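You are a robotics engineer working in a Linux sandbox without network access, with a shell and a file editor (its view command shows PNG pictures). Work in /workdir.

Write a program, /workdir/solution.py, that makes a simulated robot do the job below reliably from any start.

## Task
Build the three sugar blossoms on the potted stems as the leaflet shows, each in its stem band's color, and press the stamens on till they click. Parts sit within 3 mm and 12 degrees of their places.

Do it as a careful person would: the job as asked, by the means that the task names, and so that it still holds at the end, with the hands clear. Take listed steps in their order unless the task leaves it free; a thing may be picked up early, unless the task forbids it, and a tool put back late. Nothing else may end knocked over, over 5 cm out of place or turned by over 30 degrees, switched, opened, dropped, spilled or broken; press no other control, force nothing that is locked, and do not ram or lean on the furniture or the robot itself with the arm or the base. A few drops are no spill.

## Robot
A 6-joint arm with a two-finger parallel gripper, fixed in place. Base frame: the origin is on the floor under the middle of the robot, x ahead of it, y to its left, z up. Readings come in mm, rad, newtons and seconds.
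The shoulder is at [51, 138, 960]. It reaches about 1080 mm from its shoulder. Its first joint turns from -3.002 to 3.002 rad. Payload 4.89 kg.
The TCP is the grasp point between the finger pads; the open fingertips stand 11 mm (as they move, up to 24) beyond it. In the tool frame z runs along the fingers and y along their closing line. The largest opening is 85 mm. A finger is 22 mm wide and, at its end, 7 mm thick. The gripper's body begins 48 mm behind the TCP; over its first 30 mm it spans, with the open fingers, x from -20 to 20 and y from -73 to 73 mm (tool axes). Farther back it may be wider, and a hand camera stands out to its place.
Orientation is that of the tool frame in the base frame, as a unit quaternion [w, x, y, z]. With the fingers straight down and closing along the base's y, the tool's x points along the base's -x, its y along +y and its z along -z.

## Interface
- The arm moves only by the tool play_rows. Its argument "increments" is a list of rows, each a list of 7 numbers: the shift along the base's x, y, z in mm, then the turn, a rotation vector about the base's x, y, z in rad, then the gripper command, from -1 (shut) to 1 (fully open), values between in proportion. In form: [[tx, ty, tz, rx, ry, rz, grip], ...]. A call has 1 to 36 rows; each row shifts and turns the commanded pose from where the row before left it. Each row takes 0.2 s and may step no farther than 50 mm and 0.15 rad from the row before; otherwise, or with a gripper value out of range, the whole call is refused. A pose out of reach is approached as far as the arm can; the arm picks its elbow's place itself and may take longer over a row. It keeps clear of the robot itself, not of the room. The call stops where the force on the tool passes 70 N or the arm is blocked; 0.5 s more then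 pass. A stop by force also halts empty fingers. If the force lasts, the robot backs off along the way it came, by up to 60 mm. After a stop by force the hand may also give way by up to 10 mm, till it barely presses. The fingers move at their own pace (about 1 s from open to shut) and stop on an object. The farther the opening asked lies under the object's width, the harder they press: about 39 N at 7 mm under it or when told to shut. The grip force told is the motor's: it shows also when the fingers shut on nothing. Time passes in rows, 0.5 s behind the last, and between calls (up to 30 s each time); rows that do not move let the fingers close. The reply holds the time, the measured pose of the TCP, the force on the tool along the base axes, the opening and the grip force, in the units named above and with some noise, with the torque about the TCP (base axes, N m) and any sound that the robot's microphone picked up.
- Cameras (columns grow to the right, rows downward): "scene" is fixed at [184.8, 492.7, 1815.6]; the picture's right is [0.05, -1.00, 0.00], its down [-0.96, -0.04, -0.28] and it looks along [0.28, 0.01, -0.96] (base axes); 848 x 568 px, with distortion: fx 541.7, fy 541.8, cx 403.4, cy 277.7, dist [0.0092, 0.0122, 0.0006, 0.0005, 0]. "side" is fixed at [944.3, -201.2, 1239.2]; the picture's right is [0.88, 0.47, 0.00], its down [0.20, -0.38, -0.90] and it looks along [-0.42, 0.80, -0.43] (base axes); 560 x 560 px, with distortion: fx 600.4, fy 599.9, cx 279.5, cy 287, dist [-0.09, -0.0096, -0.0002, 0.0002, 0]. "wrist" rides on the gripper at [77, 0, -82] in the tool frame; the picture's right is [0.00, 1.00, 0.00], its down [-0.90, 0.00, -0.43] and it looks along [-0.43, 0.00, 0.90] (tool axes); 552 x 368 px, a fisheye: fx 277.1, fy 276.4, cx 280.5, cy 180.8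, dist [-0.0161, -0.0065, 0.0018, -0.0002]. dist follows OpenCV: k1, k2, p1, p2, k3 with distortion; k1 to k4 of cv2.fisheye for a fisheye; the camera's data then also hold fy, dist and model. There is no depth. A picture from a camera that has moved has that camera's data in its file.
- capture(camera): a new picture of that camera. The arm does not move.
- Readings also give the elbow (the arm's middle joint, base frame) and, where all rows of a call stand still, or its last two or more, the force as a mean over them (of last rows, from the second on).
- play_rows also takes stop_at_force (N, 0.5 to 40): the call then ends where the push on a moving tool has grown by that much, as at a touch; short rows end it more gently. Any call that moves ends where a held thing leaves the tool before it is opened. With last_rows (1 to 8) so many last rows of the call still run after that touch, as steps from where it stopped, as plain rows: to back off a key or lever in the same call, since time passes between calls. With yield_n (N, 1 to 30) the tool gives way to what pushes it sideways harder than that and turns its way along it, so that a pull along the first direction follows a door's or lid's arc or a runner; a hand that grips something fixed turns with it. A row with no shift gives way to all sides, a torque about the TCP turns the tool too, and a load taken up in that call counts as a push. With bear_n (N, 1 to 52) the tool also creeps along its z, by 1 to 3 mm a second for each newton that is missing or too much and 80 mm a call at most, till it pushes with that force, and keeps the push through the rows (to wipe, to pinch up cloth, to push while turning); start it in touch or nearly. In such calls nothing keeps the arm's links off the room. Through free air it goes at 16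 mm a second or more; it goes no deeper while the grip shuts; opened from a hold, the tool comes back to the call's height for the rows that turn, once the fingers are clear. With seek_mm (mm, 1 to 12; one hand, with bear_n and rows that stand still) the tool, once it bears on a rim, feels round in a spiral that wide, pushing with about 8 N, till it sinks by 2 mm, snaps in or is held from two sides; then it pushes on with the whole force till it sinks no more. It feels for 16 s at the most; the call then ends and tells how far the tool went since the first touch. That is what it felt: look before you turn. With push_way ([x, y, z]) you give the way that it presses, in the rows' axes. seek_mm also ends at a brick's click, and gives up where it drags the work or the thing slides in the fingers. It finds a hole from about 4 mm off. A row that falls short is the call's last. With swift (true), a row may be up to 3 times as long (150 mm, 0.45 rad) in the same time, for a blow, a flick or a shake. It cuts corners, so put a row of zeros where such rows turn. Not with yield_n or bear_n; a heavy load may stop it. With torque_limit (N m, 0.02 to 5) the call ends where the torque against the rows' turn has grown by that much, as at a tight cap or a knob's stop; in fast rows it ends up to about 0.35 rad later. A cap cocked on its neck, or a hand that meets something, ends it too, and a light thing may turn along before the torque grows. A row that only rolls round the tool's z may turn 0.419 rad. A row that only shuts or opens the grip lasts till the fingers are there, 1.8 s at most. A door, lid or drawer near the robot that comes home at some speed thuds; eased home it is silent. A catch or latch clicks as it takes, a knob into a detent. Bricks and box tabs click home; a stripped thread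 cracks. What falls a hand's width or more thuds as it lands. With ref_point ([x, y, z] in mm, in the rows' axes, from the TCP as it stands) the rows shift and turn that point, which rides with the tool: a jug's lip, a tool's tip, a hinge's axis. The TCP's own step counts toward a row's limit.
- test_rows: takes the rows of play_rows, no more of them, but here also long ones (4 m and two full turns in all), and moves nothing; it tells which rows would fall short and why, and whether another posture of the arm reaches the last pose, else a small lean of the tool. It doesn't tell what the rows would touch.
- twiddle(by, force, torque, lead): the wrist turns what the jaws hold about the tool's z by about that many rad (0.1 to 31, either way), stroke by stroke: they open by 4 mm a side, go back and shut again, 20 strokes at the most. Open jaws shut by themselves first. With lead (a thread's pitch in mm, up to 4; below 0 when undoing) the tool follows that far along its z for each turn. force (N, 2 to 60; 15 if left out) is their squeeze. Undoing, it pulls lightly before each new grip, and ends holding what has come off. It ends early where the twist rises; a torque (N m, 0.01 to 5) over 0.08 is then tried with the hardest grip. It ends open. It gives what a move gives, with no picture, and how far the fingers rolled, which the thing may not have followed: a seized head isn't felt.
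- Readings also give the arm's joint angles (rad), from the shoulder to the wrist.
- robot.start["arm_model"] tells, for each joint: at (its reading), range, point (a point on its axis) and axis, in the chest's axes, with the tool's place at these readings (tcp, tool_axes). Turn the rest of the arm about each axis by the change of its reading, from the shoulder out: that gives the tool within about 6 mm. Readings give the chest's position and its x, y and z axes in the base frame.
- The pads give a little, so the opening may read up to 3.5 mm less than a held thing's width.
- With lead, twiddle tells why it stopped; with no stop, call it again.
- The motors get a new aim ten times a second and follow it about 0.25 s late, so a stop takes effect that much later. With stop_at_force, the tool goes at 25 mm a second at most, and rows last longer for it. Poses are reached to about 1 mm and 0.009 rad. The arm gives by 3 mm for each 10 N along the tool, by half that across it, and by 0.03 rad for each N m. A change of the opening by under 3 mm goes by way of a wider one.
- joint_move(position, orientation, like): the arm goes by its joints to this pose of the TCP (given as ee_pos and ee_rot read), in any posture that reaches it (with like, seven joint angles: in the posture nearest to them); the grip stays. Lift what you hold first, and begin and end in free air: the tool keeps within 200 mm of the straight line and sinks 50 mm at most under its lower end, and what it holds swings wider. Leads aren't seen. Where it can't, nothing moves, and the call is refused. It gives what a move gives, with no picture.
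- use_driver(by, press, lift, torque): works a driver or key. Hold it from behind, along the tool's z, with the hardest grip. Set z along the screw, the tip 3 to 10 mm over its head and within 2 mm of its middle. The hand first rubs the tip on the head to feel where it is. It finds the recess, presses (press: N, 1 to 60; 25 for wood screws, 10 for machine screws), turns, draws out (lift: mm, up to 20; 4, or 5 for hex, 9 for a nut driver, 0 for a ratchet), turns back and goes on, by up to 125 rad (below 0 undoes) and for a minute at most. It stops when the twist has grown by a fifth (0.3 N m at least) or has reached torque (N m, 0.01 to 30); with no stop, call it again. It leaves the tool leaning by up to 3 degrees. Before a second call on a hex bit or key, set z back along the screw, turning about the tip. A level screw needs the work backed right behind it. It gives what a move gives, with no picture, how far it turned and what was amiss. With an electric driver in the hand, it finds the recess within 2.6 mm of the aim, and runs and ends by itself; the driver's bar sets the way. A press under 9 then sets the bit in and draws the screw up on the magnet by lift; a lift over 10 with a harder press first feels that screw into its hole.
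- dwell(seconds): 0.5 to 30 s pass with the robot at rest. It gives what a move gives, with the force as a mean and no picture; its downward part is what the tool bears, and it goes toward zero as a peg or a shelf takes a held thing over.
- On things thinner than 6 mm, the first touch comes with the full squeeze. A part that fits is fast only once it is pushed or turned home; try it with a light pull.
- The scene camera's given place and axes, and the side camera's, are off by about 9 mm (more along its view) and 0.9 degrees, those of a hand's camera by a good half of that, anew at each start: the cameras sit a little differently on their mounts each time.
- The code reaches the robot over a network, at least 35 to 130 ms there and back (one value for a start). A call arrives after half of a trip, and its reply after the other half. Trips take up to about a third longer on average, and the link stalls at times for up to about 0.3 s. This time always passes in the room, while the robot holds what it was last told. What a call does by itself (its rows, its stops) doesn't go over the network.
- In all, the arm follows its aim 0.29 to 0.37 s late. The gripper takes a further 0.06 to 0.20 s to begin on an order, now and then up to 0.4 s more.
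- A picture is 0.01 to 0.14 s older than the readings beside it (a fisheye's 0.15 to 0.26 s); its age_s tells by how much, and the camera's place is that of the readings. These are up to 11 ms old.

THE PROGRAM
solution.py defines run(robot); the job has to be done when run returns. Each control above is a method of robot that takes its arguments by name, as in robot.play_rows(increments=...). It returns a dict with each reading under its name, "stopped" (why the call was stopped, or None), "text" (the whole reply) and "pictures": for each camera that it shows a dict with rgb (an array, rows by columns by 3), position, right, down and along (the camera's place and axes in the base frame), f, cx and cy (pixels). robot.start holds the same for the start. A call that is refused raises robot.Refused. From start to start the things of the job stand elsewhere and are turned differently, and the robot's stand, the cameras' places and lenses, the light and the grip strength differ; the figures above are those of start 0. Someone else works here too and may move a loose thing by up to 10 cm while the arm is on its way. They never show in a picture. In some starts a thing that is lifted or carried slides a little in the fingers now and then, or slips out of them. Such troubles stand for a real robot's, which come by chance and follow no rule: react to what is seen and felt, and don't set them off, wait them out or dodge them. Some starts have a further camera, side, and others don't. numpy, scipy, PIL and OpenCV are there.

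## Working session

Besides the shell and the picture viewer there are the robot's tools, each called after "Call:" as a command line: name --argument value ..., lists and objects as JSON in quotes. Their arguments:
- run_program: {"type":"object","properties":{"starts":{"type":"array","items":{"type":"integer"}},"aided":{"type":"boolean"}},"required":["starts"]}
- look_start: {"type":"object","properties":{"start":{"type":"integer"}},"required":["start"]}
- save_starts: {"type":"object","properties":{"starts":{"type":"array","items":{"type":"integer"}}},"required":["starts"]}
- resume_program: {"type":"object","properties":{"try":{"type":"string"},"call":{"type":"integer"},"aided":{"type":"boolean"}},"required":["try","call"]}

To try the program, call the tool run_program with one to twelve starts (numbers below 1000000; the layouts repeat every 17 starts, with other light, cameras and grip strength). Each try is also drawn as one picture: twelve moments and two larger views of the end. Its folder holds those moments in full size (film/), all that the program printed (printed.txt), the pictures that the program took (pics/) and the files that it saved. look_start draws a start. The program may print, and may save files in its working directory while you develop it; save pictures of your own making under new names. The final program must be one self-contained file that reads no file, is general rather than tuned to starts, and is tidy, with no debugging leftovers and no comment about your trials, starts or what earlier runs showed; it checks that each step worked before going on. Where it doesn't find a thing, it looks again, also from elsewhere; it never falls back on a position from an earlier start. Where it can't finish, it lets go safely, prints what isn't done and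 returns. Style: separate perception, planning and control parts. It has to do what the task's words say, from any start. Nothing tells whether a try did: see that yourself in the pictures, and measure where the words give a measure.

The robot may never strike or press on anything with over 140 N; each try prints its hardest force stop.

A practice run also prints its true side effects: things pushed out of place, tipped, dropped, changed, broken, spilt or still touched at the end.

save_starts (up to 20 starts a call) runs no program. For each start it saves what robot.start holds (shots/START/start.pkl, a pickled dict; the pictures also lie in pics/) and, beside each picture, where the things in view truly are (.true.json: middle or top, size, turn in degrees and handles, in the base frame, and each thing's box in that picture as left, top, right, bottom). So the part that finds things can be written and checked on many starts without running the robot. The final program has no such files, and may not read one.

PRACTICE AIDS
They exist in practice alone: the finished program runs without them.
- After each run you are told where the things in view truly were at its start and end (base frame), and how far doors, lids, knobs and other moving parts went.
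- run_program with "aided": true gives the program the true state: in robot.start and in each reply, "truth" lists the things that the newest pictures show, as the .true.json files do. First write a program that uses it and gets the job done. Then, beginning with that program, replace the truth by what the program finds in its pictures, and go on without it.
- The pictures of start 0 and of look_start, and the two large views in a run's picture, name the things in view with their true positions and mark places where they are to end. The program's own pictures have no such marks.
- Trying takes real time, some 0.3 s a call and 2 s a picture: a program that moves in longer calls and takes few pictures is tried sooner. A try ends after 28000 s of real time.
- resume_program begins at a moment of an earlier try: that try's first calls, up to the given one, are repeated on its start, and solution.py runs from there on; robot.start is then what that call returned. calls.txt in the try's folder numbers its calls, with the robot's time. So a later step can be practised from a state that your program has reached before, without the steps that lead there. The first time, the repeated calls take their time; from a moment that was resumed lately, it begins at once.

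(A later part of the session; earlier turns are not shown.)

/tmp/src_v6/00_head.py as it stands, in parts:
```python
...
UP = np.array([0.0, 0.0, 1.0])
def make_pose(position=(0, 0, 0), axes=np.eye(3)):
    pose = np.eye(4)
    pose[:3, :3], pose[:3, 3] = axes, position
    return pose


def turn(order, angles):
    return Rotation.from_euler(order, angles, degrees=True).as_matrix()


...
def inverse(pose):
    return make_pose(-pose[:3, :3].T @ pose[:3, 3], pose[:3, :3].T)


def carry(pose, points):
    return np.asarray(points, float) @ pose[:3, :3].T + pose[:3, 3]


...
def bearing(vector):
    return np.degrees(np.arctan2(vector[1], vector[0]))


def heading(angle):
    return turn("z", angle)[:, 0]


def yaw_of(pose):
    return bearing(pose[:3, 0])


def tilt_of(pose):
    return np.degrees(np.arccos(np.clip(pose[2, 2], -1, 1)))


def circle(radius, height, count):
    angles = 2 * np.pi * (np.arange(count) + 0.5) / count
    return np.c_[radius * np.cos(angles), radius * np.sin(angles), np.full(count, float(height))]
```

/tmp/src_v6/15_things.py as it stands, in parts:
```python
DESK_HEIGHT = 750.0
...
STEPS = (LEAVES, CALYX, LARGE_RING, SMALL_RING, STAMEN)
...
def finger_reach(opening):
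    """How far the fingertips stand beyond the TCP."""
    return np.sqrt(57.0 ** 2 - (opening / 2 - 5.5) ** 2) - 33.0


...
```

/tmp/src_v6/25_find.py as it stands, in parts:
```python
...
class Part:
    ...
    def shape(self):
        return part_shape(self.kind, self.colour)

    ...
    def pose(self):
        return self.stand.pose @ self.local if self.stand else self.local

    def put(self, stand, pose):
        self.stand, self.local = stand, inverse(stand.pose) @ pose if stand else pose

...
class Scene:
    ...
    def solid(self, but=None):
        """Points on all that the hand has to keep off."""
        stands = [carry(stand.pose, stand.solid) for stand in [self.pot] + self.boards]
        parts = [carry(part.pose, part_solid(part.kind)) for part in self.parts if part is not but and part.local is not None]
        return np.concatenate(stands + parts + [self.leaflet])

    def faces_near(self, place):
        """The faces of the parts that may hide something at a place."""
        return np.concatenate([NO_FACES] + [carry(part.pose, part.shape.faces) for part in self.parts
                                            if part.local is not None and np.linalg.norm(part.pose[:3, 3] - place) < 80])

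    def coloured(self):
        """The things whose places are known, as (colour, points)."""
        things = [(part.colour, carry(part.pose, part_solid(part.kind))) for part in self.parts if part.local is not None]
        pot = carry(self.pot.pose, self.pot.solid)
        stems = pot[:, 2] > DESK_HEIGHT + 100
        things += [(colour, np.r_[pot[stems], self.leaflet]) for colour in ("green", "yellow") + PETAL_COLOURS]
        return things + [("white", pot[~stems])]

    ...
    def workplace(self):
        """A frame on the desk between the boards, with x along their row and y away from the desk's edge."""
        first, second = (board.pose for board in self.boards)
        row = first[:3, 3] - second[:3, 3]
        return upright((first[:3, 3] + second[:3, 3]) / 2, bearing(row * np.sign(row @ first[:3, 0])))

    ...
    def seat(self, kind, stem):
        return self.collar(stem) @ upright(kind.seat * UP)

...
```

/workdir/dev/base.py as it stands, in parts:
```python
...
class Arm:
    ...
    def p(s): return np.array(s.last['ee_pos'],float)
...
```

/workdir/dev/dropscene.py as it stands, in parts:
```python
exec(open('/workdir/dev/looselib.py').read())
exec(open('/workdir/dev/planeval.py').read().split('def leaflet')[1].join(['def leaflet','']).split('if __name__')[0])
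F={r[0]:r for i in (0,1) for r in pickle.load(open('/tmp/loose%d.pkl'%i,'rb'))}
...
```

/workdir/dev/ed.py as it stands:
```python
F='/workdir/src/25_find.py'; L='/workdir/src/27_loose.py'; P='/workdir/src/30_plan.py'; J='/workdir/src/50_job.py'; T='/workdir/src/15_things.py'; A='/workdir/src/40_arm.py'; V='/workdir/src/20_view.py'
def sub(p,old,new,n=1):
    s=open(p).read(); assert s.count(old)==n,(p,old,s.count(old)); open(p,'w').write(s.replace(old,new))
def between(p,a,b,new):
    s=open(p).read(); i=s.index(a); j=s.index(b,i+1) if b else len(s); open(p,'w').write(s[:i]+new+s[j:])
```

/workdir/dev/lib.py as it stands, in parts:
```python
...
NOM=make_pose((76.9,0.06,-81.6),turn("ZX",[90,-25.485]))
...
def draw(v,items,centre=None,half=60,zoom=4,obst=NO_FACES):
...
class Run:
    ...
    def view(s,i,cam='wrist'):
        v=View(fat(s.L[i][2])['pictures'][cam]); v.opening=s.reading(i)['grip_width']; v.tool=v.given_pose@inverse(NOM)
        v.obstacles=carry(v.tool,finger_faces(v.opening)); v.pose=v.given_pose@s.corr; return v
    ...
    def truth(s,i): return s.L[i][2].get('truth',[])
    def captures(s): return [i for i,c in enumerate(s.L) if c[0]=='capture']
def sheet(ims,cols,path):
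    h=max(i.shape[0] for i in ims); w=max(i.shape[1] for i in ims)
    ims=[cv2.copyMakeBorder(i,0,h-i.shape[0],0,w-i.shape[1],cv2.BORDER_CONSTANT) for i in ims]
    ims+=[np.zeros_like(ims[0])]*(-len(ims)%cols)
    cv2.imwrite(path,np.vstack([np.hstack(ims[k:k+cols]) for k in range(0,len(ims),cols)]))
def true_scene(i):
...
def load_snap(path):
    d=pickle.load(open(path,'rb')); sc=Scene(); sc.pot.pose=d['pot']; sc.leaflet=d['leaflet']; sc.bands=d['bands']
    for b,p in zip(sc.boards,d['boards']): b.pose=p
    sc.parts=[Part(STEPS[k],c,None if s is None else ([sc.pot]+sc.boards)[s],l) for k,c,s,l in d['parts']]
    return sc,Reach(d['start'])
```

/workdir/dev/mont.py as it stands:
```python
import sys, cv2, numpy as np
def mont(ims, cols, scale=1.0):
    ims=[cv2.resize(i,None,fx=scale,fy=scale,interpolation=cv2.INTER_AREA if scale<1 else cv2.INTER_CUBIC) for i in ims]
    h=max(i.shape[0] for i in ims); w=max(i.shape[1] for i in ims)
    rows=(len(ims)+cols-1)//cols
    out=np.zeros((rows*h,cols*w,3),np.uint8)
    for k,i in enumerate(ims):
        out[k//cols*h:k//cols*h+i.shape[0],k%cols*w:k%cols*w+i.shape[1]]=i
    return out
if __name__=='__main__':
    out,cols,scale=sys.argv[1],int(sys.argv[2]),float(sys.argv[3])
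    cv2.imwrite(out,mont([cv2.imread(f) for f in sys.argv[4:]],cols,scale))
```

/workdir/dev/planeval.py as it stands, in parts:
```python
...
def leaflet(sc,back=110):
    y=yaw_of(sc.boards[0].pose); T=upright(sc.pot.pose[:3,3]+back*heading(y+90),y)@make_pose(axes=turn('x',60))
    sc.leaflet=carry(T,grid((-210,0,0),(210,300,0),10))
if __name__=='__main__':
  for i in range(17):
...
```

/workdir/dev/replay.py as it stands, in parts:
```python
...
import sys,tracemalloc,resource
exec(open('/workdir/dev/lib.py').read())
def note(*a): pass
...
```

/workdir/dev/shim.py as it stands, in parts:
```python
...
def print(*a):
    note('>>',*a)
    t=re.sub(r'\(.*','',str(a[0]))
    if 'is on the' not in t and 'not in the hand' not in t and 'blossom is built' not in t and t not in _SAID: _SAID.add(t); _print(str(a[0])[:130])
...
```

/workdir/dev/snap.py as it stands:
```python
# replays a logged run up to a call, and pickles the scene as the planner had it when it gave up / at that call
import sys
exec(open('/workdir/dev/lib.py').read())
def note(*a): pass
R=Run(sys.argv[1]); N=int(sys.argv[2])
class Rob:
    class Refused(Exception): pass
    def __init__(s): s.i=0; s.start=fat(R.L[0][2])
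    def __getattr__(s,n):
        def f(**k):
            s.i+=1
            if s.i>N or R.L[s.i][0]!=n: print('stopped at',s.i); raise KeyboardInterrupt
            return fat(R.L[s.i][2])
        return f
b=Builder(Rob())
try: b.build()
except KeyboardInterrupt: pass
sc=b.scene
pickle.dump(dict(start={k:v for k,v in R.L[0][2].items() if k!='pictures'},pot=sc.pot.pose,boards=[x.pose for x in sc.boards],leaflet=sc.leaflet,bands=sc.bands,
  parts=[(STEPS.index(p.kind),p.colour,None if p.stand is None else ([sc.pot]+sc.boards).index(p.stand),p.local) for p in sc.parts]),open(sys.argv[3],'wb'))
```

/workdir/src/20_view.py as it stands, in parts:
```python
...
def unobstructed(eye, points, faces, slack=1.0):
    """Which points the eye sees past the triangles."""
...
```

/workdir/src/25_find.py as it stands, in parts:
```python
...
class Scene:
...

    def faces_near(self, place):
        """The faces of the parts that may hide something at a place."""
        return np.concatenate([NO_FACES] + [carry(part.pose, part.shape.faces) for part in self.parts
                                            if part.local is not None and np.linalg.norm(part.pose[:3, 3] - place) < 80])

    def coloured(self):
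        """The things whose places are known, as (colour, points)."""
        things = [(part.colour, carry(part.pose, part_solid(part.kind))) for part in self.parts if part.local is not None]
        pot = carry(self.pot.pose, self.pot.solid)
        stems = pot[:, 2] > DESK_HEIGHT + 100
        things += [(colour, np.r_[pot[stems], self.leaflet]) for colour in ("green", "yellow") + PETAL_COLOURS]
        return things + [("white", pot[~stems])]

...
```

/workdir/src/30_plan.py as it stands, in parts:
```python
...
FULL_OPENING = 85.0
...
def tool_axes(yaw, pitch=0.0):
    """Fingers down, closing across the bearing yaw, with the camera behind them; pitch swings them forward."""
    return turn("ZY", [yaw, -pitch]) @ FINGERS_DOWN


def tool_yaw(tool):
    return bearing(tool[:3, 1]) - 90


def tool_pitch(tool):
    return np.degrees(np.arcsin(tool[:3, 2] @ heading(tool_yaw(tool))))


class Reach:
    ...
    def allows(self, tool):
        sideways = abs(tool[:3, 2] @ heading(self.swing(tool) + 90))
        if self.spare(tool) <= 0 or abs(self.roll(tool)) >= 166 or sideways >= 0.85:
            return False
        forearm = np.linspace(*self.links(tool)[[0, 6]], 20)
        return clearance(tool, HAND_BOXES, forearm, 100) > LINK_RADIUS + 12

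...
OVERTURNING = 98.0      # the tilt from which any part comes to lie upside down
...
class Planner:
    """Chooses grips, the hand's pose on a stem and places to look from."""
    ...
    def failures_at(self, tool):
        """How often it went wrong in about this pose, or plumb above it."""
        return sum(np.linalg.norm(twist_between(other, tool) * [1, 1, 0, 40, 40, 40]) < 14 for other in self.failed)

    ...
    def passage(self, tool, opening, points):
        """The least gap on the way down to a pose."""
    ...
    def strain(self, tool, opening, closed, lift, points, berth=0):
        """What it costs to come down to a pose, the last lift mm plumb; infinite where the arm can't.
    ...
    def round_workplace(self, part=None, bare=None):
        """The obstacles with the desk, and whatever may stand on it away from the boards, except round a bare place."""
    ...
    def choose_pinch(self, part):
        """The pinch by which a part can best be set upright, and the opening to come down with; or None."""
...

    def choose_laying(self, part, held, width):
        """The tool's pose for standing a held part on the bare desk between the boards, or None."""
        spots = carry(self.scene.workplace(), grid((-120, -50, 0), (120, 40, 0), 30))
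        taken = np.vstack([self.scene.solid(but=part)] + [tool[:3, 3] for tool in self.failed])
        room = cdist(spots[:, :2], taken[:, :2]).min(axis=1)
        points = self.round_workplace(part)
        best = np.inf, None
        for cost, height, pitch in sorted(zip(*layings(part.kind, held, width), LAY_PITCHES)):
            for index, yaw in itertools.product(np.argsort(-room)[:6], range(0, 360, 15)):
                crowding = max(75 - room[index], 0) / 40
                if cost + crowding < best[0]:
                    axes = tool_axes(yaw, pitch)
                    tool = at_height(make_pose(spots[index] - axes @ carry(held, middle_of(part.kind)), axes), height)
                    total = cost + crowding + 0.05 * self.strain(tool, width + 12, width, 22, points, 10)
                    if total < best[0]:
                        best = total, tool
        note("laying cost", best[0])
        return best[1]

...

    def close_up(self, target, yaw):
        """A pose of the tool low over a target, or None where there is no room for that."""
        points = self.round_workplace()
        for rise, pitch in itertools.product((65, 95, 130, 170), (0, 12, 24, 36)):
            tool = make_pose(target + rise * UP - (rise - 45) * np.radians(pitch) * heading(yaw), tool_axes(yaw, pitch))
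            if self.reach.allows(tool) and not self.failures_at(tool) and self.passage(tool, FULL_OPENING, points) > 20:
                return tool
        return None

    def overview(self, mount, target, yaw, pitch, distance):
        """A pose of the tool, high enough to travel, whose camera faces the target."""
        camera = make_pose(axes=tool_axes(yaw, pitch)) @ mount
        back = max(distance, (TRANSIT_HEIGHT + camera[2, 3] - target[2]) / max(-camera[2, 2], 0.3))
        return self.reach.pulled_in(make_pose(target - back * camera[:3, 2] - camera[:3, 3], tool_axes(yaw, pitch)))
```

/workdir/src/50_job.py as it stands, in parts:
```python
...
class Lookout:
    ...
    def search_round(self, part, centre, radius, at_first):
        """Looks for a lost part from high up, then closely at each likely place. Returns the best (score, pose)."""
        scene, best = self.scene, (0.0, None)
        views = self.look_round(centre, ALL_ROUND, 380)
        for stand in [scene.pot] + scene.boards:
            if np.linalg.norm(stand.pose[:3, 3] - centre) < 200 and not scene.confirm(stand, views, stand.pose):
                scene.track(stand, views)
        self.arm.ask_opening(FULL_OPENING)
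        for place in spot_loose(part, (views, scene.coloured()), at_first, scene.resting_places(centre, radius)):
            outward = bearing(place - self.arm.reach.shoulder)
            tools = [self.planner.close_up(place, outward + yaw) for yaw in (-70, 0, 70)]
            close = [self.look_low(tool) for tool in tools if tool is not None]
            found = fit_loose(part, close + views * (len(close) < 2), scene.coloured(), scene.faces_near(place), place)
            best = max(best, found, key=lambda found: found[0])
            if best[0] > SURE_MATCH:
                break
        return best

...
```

```bash
cd /workdir; cat dev/x_inject.py dev/x_moved.py; sed -n '/^38[0-9] /,/^82[0-9] /p' runs/024_start210/notes.txt | grep -E "loose|pick|gripped|lay |>>|pinch cost|!!" | cut -c1-220
```

```text
_INJ=dict(armed=False,rng=None,seen=set())
_lift=Hand.lift
def _lift2(self,h):
    _lift(self,h)
    if _INJ['rng'] is None: _INJ['rng']=np.random.default_rng(int(abs(self.arm.reading['ee_pos'][0])*10))
    if id(self.part) not in _INJ['seen']:
        _INJ['seen'].add(id(self.part)); _INJ['armed']=_INJ['rng'].random()<(0.35 if self.part.kind is LEAVES else 0.6); _INJ['name']=str(self.part)
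Hand.lift=_lift2
_ga=_Spy.__getattr__
def _ga2(s,n):
    f=_ga(s,n)
    def g(**k):
        if n=='play_rows' and _INJ['armed']:
            rows=np.array(k['increments']); rng=_INJ['rng']
            if np.linalg.norm(rows[:,:2].sum(0))>60 or rng.random()<0.35:
                _INJ['armed']=False; i=int(rng.choice([0,0,1,2,rng.integers(len(rows))])); i=min(i,len(rows)-1)
                rows=np.r_[rows,[[0]*6+[rows[-1,6]]]*2][:36]
                rows[i:,6]=np.minimum(rows[i:,6]+10/42.5,1); k=dict(k,increments=rows.tolist()); note('INJECT',_INJ['name'],i,len(rows))
        return f(**k)
    return g
_Spy.__getattr__=_ga2
_print0=_print
def print(*a):
    note('>>',*a)
    if 'is on the' not in str(a[0]) and 'not in the hand' not in str(a[0]): _print0(*a)
_MV=dict(rng=None,part=False)
def _falsify(stand,spin):
    rng=_MV['rng']; d=rng.uniform(20,100)*heading(rng.uniform(0,360)); a=rng.uniform(-spin,spin)
    stand.pose=upright(stand.pose[:3,3]+d,yaw_of(stand.pose)+a); note('INJECT moved',stand.name,d[:2].round(),round(a),'0 0')
_mount=Builder.mount
def _mount2(self,part,stem):
    if _MV['rng'] is None: _MV['rng']=np.random.default_rng(int(abs(self.arm.reading['ee_pos'][0])*10))
    u=_MV['rng'].random(); _MV['later']=0.6<u<0.85
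    if part.stand in self.scene.boards:
        if u<0.35: _falsify(part.stand,20)
        elif u<0.55: _falsify(self.scene.pot,30)
        elif u>0.93 and not _MV['part']:
            _MV['part']=True; d=_MV['rng'].uniform(25,60)*heading(_MV['rng'].uniform(0,360)); part.local=shifted(part.local,d); note('INJECT moved',part,d[:2].round(),'0 0')
    return _mount(self,part,stem)
Builder.mount=_mount2
_thread=Builder.thread
def _thread2(self,stem,attempt):
    if _MV['later']: _MV['later']=False; _falsify(self.scene.pot,30)
    return _thread(self,stem,attempt)
Builder.thread=_thread2
380 t650 !! play_rows ['heard: thud, thud', 'stopped in row 8: the held thing left the tool; the commanded pose is now the measured one'] [557.6, 602.1, 1007.9] 7.90
380 t650 >> Trying again: a move was hindered (stopped in row 8: the held thing left the tool; the commanded pose is now the measured one).
381 t651 >> Trying again: the yellow stamen is not in the hand.
404 t704 loose yellow stamen cover 0.55 edge 0.42 [595.69 635.51 764.69] 90.00 [(90, 0.59), (90, 0.57), (90, 0.56), (0, 0.52), (90, 0.43)]
404 t704 pinch cost 6.41 6015
404 t704 pick yellow stamen False yaw -93.32 pitch -40.00 rel 130.00 11.33 20.76
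412 t740 gripped 12.40 18.50 [ 0.02 -0.15  0.  ] [ 0.4  -0.53 -0.07]
416 t751 lay yellow stamen yaw -150.00 pitch -66.00 tilt 64.04 [400.7  694.96 771.97]
446 t848 loose yellow stamen cover 0.44 edge 0.30 [423.58 700.62 755.76] 90.00 [(90, 0.43), (90, 0.41), (90, 0.34), (0, 0.31), (90, 0.3)]
458 t876 loose yellow stamen cover -0.05 edge 0.08 [463.97 627.13 892.06] 90.00 [(90, 0.06), (90, 0.05), (90, 0.04), (90, 0.03), (180, 0.03)]
458 t876 pinch cost 6.04 5879
458 t876 pick yellow stamen False yaw -159.13 pitch -30.00 rel 120.00 11.60 20.60
466 t906 gripped 12.70 17.90 [ 0.03  0.11 -0.05] [ 0.54 -0.17 -0.04]
470 t916 lay yellow stamen yaw -165.00 pitch -60.00 tilt 60.10 [408.91 703.34 778.43]
500 t1010 loose yellow stamen cover 0.46 edge 0.30 [427.83 705.61 755.98] 90.00 [(90, 0.44), (90, 0.4), (90, 0.39), (0, 0.35), (90, 0.3)]
500 t1010 pinch cost 5.88 5944
500 t1010 pick yellow stamen False yaw -166.16 pitch -20.00 rel 110.00 11.57 20.57
507 t1037 gripped 11.90 14.20 [ 0.04  0.03 -0.05] [ 0.56 -0.51 -0.43]
511 t1047 lay yellow stamen yaw -150.00 pitch -66.00 tilt 43.96 [400.89 695.11 771.31]
537 t1135 loose yellow stamen cover 0.21 edge 0.31 [425.4  711.86 764.16] 90.00 [(90, 0.37), (90, 0.2), (0, 0.19), (90, 0.19), (90, 0.16)]
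537 t1135 pinch cost 6.38 5879
537 t1135 pick yellow stamen False yaw -149.19 pitch -40.00 rel 130.00 11.60 20.60
546 t1169 gripped 0.10 18.90 [-0.03 -0.05 -0.05] [ 0.33 -0.53 -0.83]
548 t1173 >> Trying again: the fingers missed the yellow stamen.
568 t1229 loose yellow stamen cover 0.24 edge 0.31 [425.19 713.53 765.56] 90.00 [(90, 0.38), (90, 0.37), (0, 0.22), (90, 0.21), (90, 0.2)]
580 t1266 loose yellow stamen cover 0.15 edge 0.14 [424.54 701.33 775.38] 90.00 [(90, 0.19), (0, 0.17), (180, 0.15), (90, 0.15), (90, 0.14)]
580 t1266 pinch cost 6.76 5879
580 t1266 pick yellow stamen False yaw 84.97 pitch -20.00 rel 80.15 21.30 30.30
589 t1298 gripped 4.30 0.00 [-0.13 -0.06  0.12] [ 0.18 -0.34 -0.07]
591 t1302 >> Trying again: the fingers missed the yellow stamen.
611 t1354 loose yellow stamen cover 0.20 edge 0.35 [425.69 712.62 763.47] 90.00 [(90, 0.41), (90, 0.4), (90, 0.29), (0, 0.28), (90, 0.28)]
611 t1354 pinch cost 6.93 6028
611 t1354 pick yellow stamen False yaw -161.72 pitch -30.00 rel 120.00 10.72 19.72
621 t1387 gripped 0.20 12.80 [-0.23  0.3   3.81] [-0.02  0.7   1.58]
623 t1390 >> Trying again: the fingers missed the yellow stamen.
643 t1446 loose yellow stamen cover 0.22 edge 0.33 [425.29 712.77 764.01] 90.00 [(90, 0.4), (90, 0.39), (90, 0.31), (0, 0.27), (90, 0.21)]
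643 t1446 pinch cost 7.70 6028
643 t1446 pick yellow stamen False yaw -66.25 pitch 10.00 rel 91.04 18.30 28.33
653 t1485 gripped 1.60 0.10 [ 0.04 -0.27  0.01] [-0.53 -0.03 -0.01]
655 t1489 >> Trying again: the fingers missed the yellow stamen.
679 t1549 loose yellow stamen cover 0.41 edge 0.28 [433.72 711.34 755.21] 90.00 [(90, 0.4), (90, 0.39), (0, 0.35), (90, 0.34), (90, 0.27)]
679 t1549 pinch cost 7.96 5879
679 t1549 pick yellow stamen False yaw -44.30 pitch 10.00 rel 94.98 21.30 30.30
687 t1581 gripped 21.80 13.50 [ 0.15 -0.12 -0.01] [-0.06  0.09 -0.04]
691 t1589 lay yellow stamen yaw -15.00 pitch 30.00 tilt 80.12 [445.17 740.95 777.81]
716 t1661 loose yellow stamen cover 0.79 edge 0.37 [448.4  734.59 760.24] 0.00 [(0, 0.61), (90, 0.58), (90, 0.57), (90, 0.56), (90, 0.55)]
716 t1661 pick yellow stamen True yaw -53.06 pitch 6.00 rel 6.00 12.60 24.60
723 t1686 !! play_rows ['stopped in row 3: the held thing left the tool; the commanded pose is now the measured one'] [448.5, 736.6, 786.4] 7.40
725 t1690 gripped 0.00 18.50 [ 0.06 -0.06  0.43] [0.77 1.02 4.09]
727 t1694 >> Trying again: the fingers missed the yellow stamen.
747 t1744 loose yellow stamen cover 0.72 edge 0.34 [445.38 733.73 755.18] 90.00 [(90, 0.56), (0, 0.54), (90, 0.54), (90, 0.52), (90, 0.48)]
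747 t1744 pinch cost 4.47 6015
747 t1744 pick yellow stamen False yaw -85.19 pitch 20.00 rel 70.00 9.46 19.72
753 t1773 gripped 11.40 17.40 [ 0.08 -0.3   1.14] [-0.4   0.89  0.87]
757 t1782 lay yellow stamen yaw -180.00 pitch -60.00 tilt 10.04 [414.8  688.27 773.03]
787 t1874 loose yellow stamen cover 0.53 edge 0.29 [437.   685.17 757.38] 0.00 [(0, 0.45), (180, 0.35), (90, 0.31), (90, 0.3), (90, 0.29)]
787 t1874 pick yellow stamen True yaw -20.23 pitch 18.00 rel 18.00 12.60 24.60
793 t1898 gripped 12.70 13.20 [ 0.05 -0.01  0.12] [ 0.18  0.41 -0.03]
812 t1929 !! play_rows ['heard: snap'] [482.9, 637.5, 953.5] 12.70
819 t1942 >> The yellow stamen is on the purple stem.
819 t1942 pick yellow stamen True yaw 29.19 pitch 12.00 rel 12.00 12.60 24.60
```

```bash
cd /workdir; cat > /tmp/v1.py <<'E'
exec(open('/workdir/dev/lib.py').read())
R=Run('024_start210')
ims=[]
for end in (446,500,537,568,611,679,716,747,787):
  cs=[i for i in R.captures() if end-13<=i<=end][-3:]
  for i in cs:
    v=R.view(i); T=[t for t in R.truth(i) if t['name']=='stamen' and t['centre'][2]<775 ]
    if not T: print(i,'none'); continue
    c=np.array(T[0]['centre']); im=draw(v,[],c,30,4); cv2.putText(im,str(i),(5,20),0,0.7,(0,255,255),2); ims.append(im)
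  print(end,[(t['centre'],t.get('size'),t.get('yaw')) for t in T],[np.round(R.view(i).tool[:3,3]) for i in cs])
sheet(ims,6,'/tmp/a.png')
E
python /tmp/v1.py; sed -n '/^511 /,/^548 /p' runs/024_start210/notes.txt | cut -c1-200; grep -E "^mount|mount \[|cast" runs/024_start210/notes.txt
```

```text
446 [([424.0, 700.0, 756.0], [13.0, 13.0, 18.0], -65.0)] [array([412., 700., 821.]), array([384., 629., 926.]), array([421., 699., 886.])]
500 [([429.0, 705.0, 756.0], [13.0, 13.0, 18.0], -72.0)] [array([416., 703., 821.]), array([388., 632., 925.]), array([424., 703., 887.])]
537 [([434.0, 710.0, 756.0], [13.0, 13.0, 18.0], -60.0)] [array([ 412.,  680., 1019.]), array([424., 707., 821.]), array([433., 707., 885.])]
568 [([436.0, 711.0, 756.0], [13.0, 13.0, 18.0], -66.0)] [array([ 407.,  683., 1019.]), array([423., 710., 821.]), array([432., 710., 886.])]
611 [([434.0, 710.0, 756.0], [13.0, 13.0, 18.0], -73.0)] [array([ 406.,  684., 1019.]), array([422., 708., 822.]), array([431., 708., 886.])]
679 [([434.0, 711.0, 756.0], [13.0, 13.0, 18.0], -73.0)] [array([423., 709., 821.]), array([395., 639., 927.]), array([431., 708., 886.])]
716 [([449.0, 738.0, 756.0], [13.0, 13.0, 18.0], -14.0)] [array([ 415.,  679., 1019.]), array([442., 732., 821.]), array([451., 732., 925.])]
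747 [([446.0, 733.0, 756.0], [13.0, 13.0, 18.0], 8.0)] [array([ 412.,  682., 1019.]), array([440., 731., 821.]), array([448., 731., 926.])]
787 [([438.0, 685.0, 759.0], [13.0, 13.0, 18.0], -140.0)] [array([430., 686., 821.]), array([400., 617., 926.]), array([438., 686., 926.])]
511 t1047 confirm pot edge 0.41 445.91 colour 0.75 0.25 [525.62 708.64 750.38] -121.72
511 t1047 laying cost 6.42
511 t1047 lay yellow stamen yaw -150.00 pitch -66.00 tilt 43.96 [400.89 695.11 771.31]
520 t1084 confirm pot edge 0.43 818.30 colour 0.73 0.51 [525.97 708.25 750.29] -121.65
520 t1084 part yellow stamen edge 0.06 17.31 colour -0.00 1.00 moved [-0.56  0.12  0.01] -0.00 [0.06]
522 t1087 confirm pot edge 0.41 1432.23 colour 0.73 0.54 [526.13 708.04 750.35] -121.65
522 t1087 part yellow stamen edge 0.06 34.70 colour 0.00 1.00 moved [-0.75  0.02  0.03] -0.00 [0.06]
530 t1106 confirm pot edge 0.37 1428.44 colour 0.71 0.70 [526.05 708.47 750.34] -121.82
530 t1106 candidate yellow stamen 0.83 [430.63 708.4  756.  ] 0.71 0.18
537 t1135 loose yellow stamen cover 0.21 edge 0.31 [425.4  711.86 764.16] 90.00 [(90, 0.37), (90, 0.2), (0, 0.19), (90, 0.19), (90, 0.16)]
537 t1135 grip cost inf
537 t1135 pinch cost 6.38 5879
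537 t1135 pick yellow stamen False yaw -149.19 pitch -40.00 rel 130.00 11.60 20.60
546 t1169 gripped 0.10 18.90 [-0.03 -0.05 -0.05] [ 0.33 -0.53 -0.83]
548 t1173 >> Trying again: the fingers missed the yellow stamen.
16 t29 mount [ 4.52 -0.82 -6.32 -3.44 -2.54 -8.79]
16 t29 cast [ 0.02 -0.01] 1472
```

View /tmp/a.png

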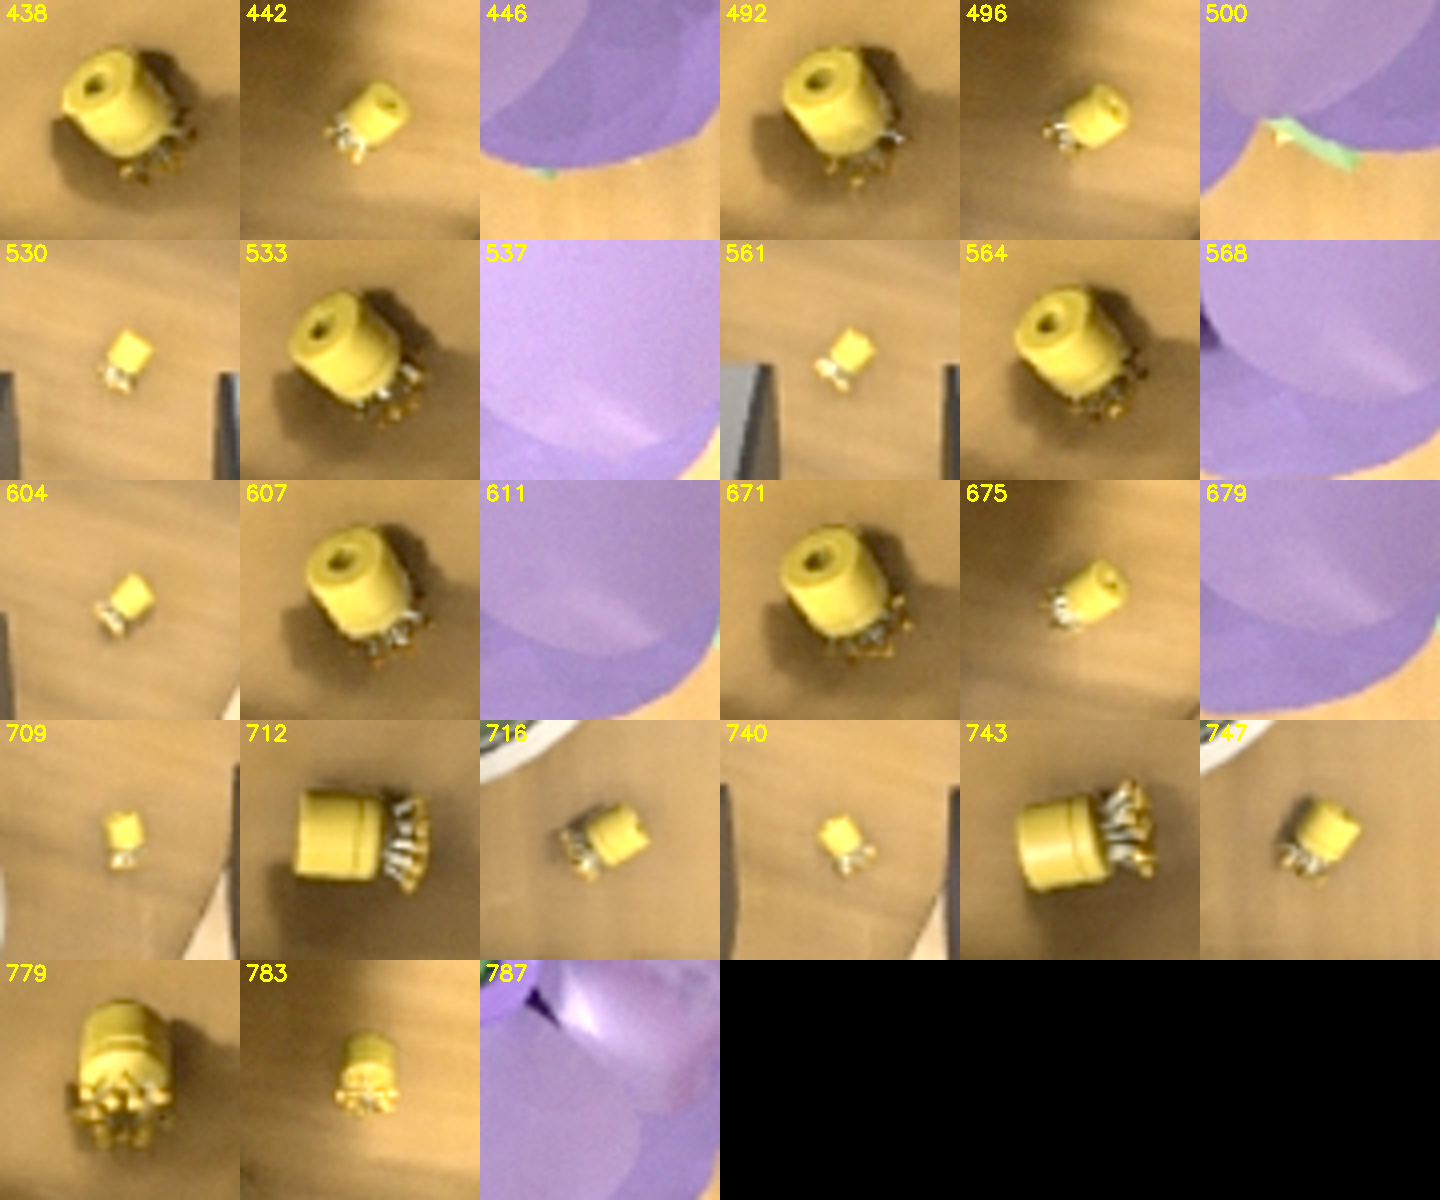

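```bash
cd /workdir; cat dev/looselib.py dev/dropset.py dev/x_drops.py; ls /tmp/*.pkl
```

```text
exec(open('/workdir/dev/lib.py').read())
D=pickle.load(open('/workdir/dev/drops.pkl','rb')); K={k.name:k for k in STEPS}; _runs={}
def getrun(n):
    if n not in _runs: _runs.clear(); _runs[n]=Run(n); R=_runs[n]; R.cast=np.array(_re.findall(r'cast \[(.*?)\]',R.notes)[-1].split(),float)
    return _runs[n]
def vws(R,a,b):
    vs=[R.view(i) for i in R.captures() if a<=i<b]
    for v in vs: v.cast=R.cast
    return vs
def known_at(R,a,b,c=None):
    out={}
    for i in [i for i in R.captures() if a<=i<b]:
        for t in R.truth(i):
            if t['name'] in KINDS and (c is None or np.linalg.norm(t['centre']-c)>5): out[t['name'],tuple(np.round(np.array(t['centre'])/8))]=t
    res=[]
    for t in out.values():
        k=KINDS[t['name']]; T=make_pose(t['centre'],turn('ZY',[t['yaw'],t['tilt']]))@upright(-np.array(CENTRE[k],float))
        for col in (['green'] if k in(LEAVES,CALYX) else ['yellow'] if k is STAMEN else PETAL_COLOURS): res.append((col,carry(T,part_solid(k))))
    return res
import glob,re,pickle,numpy as np,collections
out=[]
for f in sorted(glob.glob('/workdir/runs/013_*/notes.txt')):
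    for l in open(f):
        if 'setback' in l or 'unseen' in l or 'Trying' in l: print(f.split('/')[3],l.strip()[:120])
        m=re.search(r'DROP (\w+) ([a-z ]+) (\d+) \[(.*?)\] (\S+) (\d+) (\d+) (\d+) (\d+) from \[(.*?)\] to \[(.*?)\]',l)
        if m:
            a=lambda s:np.array(s.split(),float)
            out.append(dict(run=f.split('/')[3],colour=m[1],kind=m[2],k=int(m[3]),c=a(m[4]),yaw=float(m[5]),tilt=int(m[6]),n0=int(m[7]),n1=int(m[8]),n2=int(m[9]),a=a(m[10]),b=a(m[11])))
pickle.dump(out,open('/workdir/dev/drops.pkl','wb'))
by=collections.defaultdict(list)
for d in out:
    t=np.clip((d['c'][:2]-d['a'])@(d['b']-d['a'])/np.sum((d['b']-d['a'])**2),0,1); off=np.linalg.norm(d['c'][:2]-d['a']-t*(d['b']-d['a']))
    by[d['kind']].append('%d@%d'%(d['tilt'],d['c'][2]-750)+('(off %d)'%off if off>35 else ''))
for k,v in by.items(): print(k,sorted(v,key=lambda s:int(s.split('@')[0])))

def _build(self):
    self.lookout.survey(); arm=self.arm; sc=self.scene; lk=self.lookout
    rng=np.random.default_rng(int(abs(arm.reading['ee_pos'][0])*10))
    for kind,stem in itertools.product(STEPS,STEM_ORDER):
        band=sc.bands[stem]
        part=next(p for p in sc.parts if p.kind is kind and p.stand in sc.boards and p.colour in (band,'green','yellow'))
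        if stem==0 and kind is not STAMEN and kind is not SMALL_RING:
            self.mount(part,stem); continue
        try:
            self.pick(part,stem); arm.rise(); start=arm.goal
            sp=self.planner.choose_placing(part,stem,self.held).spin
            end=at_height(sc.seat(kind,stem)@upright((0,0,0),sp)@inverse(self.held),TRANSIT_HEIGHT)
            poses=[arm.aim]+[shifted(p,arm.bias) for p in arm.reach.path(start,end,FAST)]
            tw=list(map(twist_between,poses,poses[1:]))+[np.zeros(6)]*3; k=int(rng.choice([0,0,1,2,rng.integers(len(tw)),rng.integers(len(tw))]))
            g=arm.grip; arm.ask_opening(arm.opening+5)
            arm.reading=arm.robot.play_rows(increments=[[*map(float,np.clip(t,-.149,.149)*[0,0,0,1,1,1]+t*[1,1,1,0,0,0]),g if i<k else arm.grip] for i,t in enumerate(tw)]); arm.aim=arm.reported
            self.hold(None,None); arm.ask_opening(85); arm.play([],rest=8)
            mid=np.r_[(start[:2,3]+end[:2,3])/2,750]; n0=len(_LOG)
            lk.look_round(mid,[(-60,10),(0,0),(60,10),(0,-20)],380)
            nm={'large ring':'large petal ring','small ring':'small petal ring'}.get(kind.name,kind.name)
            T=[t for c in _LOG[n0:] if c[0]=='capture' for t in c[2]['truth'] if t['name']==nm]
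            known=[p.pose[:3,3] for p in sc.parts if p.kind is kind and p.local is not None]
            T=[t for t in T if all(np.linalg.norm(np.array(t['centre'])-q)>16 for q in known)]
            if not T: note('DROP',part,k,'unseen',n0); continue
            t=T[-1]; c=np.array(t['centre']); n1=len(_LOG)
            part.put(None,upright(c-6*UP,t['yaw'])); out=bearing(c-arm.reach.shoulder)
            for yaw in (-70,0,70):
                tool=self.planner.close_up(c,out+yaw) if c[2]>700 else None
                if tool is not None: lk.look(tool)
            note('DROP',part,k,c,t['yaw'],t['tilt'],n0,n1,len(_LOG),'from',start[:2,3],'to',end[:2,3])
        except Setback as s:
            note('setback',s); self.hold(None,None); part.stand=part.local=None
Job.build=_build
/tmp/held.pkl
/tmp/loose0.pkl
/tmp/loose1.pkl
/tmp/s219.pkl
```

```bash
cd /workdir; cat > /tmp/e1.py <<'E'
exec(open('/workdir/dev/ed.py').read())
between(P,'    def close_up(self, target, yaw):','    def overview(','''    def close_up(self, camera, target, yaw):
        """A pose of the tool low over a target, about at this yaw, whose camera sees it; or None."""
        points, faces, marks = self.round_workplace(), self.scene.faces(), target + circle(10, 8, 7)
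        options = []
        for rise, aside, pitch in itertools.product((65, 95, 130, 170), (0, -25, 25), (0, 12, 24, 36)):
            place = target + rise * UP - (rise - 45) * np.radians(pitch) * heading(yaw + aside)
            tool = make_pose(place, tool_axes(yaw + aside, pitch))
            seen = unobstructed((tool @ camera.pose)[:3, 3], marks, faces, 25).mean()
            if seen > 0.4 and self.reach.allows(tool) and not self.failures_at(tool):
                options.append((rise + abs(aside) + pitch / 2 - 150 * seen, tool))
        options.sort(key=lambda option: option[0])
        return next((tool for _, tool in options if self.passage(tool, FULL_OPENING, points) > 20), None)

''')
between(F,'    def faces_near(self, place):','    def coloured(','''    def faces(self):
        """The faces of the pot and the parts, which may hide other things."""
        return np.concatenate([carry(self.pot.pose, self.pot.body.faces)]
                              + [carry(part.pose, part.shape.faces) for part in self.parts if part.local is not None])

''')
sub(J,'self.planner.close_up(place, outward + yaw)','self.planner.close_up(self.camera.mount, place, outward + yaw)')
sub(P,'def close_up(self, camera, target, yaw):','def close_up(self, mount, target, yaw):')
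sub(P,'(tool @ camera.pose)[:3, 3]','(tool @ mount)[:3, 3]')
sub(J,'scene.faces_near(place)','scene.faces()')
sub(P,'''    def choose_laying(self, part, held, width):
''','''    def hampering(self, kind, pose, points):
        """The cost of a part toppling from this pose, if the hand cannot then lean in from where its top lies."""
        if not kind.righting < tilt_of(pose) < OVERTURNING:
            return 0
        place, top = np.r_[pose[:2, 3], DESK_HEIGHT + 28], bearing(pose[:3, 2])
        tools = make_pose(place, tool_axes(top + 180, 20)), make_pose(place, tool_axes(top, -45))
        return min([1.5] + [0.05 * self.strain(tool, 30, 12, 22, points, 10) for tool in tools])

    def choose_laying(self, part, held, width):
''')
sub(P,'''                    total = cost + crowding + 0.05 * self.strain(tool, width + 12, width, 22, points, 10)
                    if total < best[0]:
''','''                    total = cost + crowding + 0.05 * self.strain(tool, width + 12, width, 22, points, 10)
                    if total < best[0]:
                        total += self.hampering(part.kind, tool @ held, points)
                    if total < best[0]:
''')
E
cp -r src /tmp/src_v6b; python /tmp/e1.py; cp -r src /tmp/src_new; rm -r src; cp -r /tmp/src_v6b src; python dev/snap.py 024_start210 412 /tmp/s210.pkl | tail -1; rm -r src; cp -r /tmp/src_new src
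cat > /tmp/v2.py <<'E'
exec(open('/workdir/dev/lib.py').read())
sc,Re=load_snap('/tmp/s210.pkl'); P=Planner(sc,Re); W=sc.workplace()
part=[p for p in sc.parts if p.stand is None][0]; print(part,part.local, carry(inverse(W),sc.pot.pose[:3,3]), yaw_of(W), carry(inverse(W),Re.shoulder))
part.local=None
t=time.time()
for yaw in (-70,0,70):
    c=np.array([434,710,756.]); tool=P.close_up(NOM,c,bearing(c-Re.shoulder)+yaw); print(None if tool is None else (tool[:3,3],tool_yaw(tool),tool_pitch(tool)))
print(time.time()-t)
for rel in (130,110,90):
    axes=tool_axes(0,90-rel); pose=make_pose((0,0,0),turn('y',-90)); tool=make_pose(carry(pose,(0,0,6))-axes@(0,0,finger_reach(12)-4),axes); held=inverse(tool)@pose
    t=time.time(); L=P.choose_laying(part,held,12); q=L@held
    print(180-tilt_of(inverse(held)),carry(inverse(W),q[:3,3]),'yaw',tool_yaw(L),tool_pitch(L),'tilt',tilt_of(q),'top',bearing(q[:3,2]),time.time()-t)
    part.local=make_pose((*q[:2,3],756),turn('ZY',[bearing(q[:3,2]),90])); ch=P.choose_pinch(part); print('  next',ch and (tool_pitch(ch[0].tool),180-tilt_of(inverse(part.local)@ch[0].tool))); part.local=None
E
python /tmp/v2.py
```

```text
stopped at 413
yellow stamen None [ 8.26 23.71  1.06] -43.062689504046226 [ 152.22 -812.25  210.43]
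(array([425.7 , 711.14, 821.  ]), np.float64(-7.78813775890977), np.float64(24.0))
(array([391.47, 677.7 , 886.  ]), np.float64(37.21186224109023), np.float64(36.000000000000014))
(array([434., 710., 926.]), np.float64(-227.78813775890978), np.float64(0.0))
0.45262813568115234
laying cost 8.59
130.0 [-74.72 -25.05  11.94] yaw -240.00000000000003 -29.999999999999996 tilt 99.99999999999999 top -60.00000000000002 5.8379175662994385
pinch cost 5.63 6028
  next (np.float64(-29.999999999999996), np.float64(120.0))
laying cost 8.02
109.99999999999997 [-68.4  -55.68   9.29] yaw -150.0 -66.00000000000001 tilt 43.99999999999998 top 30.000000000000004 8.136400938034058
pinch cost 6.13 6028
  next (np.float64(-30.000000000000004), np.float64(120.0))
laying cost 4.27
89.99999999999999 [-67.68 -53.33   8.13] yaw -150.0 -66.00000000000001 tilt 23.999999999999975 top 30.000000000000004 0.20314860343933105
pinch cost 6.24 6028
  next (np.float64(-30.000000000000004), np.float64(120.0))
```

```bash
cd /workdir; cat > /tmp/v2.py <<'E'
exec(open('/workdir/dev/planeval.py').read().split('if __name__')[0])
ims=[]
for i in range(17):
    sc,Re=true_scene(i); leaflet(sc); W=sc.workplace()
    for k in STEPS[:4]:
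        for st,p in enumerate([p for p in sc.parts if p.kind is k]): p.put(sc.pot,sc.seat(k,st))
    pts=carry(inverse(W),sc.solid()); im=np.full((260,400,3),255,np.uint8)
    px=lambda x,y:(int(200+.45*x),int(170-.45*y))
    for x,y,z in pts[np.argsort(pts[:,2])]: cv2.circle(im,px(x,y),0,(int(255-min(z,255)),0,int(min(z,255))),-1)
    s=carry(inverse(W),Re.shoulder); cv2.circle(im,px(*s[:2]),int(.45*880),(0,160,0),1); cv2.line(im,px(0,0),px(*s[:2]),(0,160,0),1)
    cv2.rectangle(im,px(-120,-50),px(120,40),(0,0,0),1); cv2.putText(im,str(i),(5,20),0,0.7,(0,0,0),2); cv2.rectangle(im,(0,0),(399,259),(99,99,99),1); ims.append(im)
sheet(ims,4,'/tmp/a.png')
E
python /tmp/v2.py
```

```text
(no output)
```

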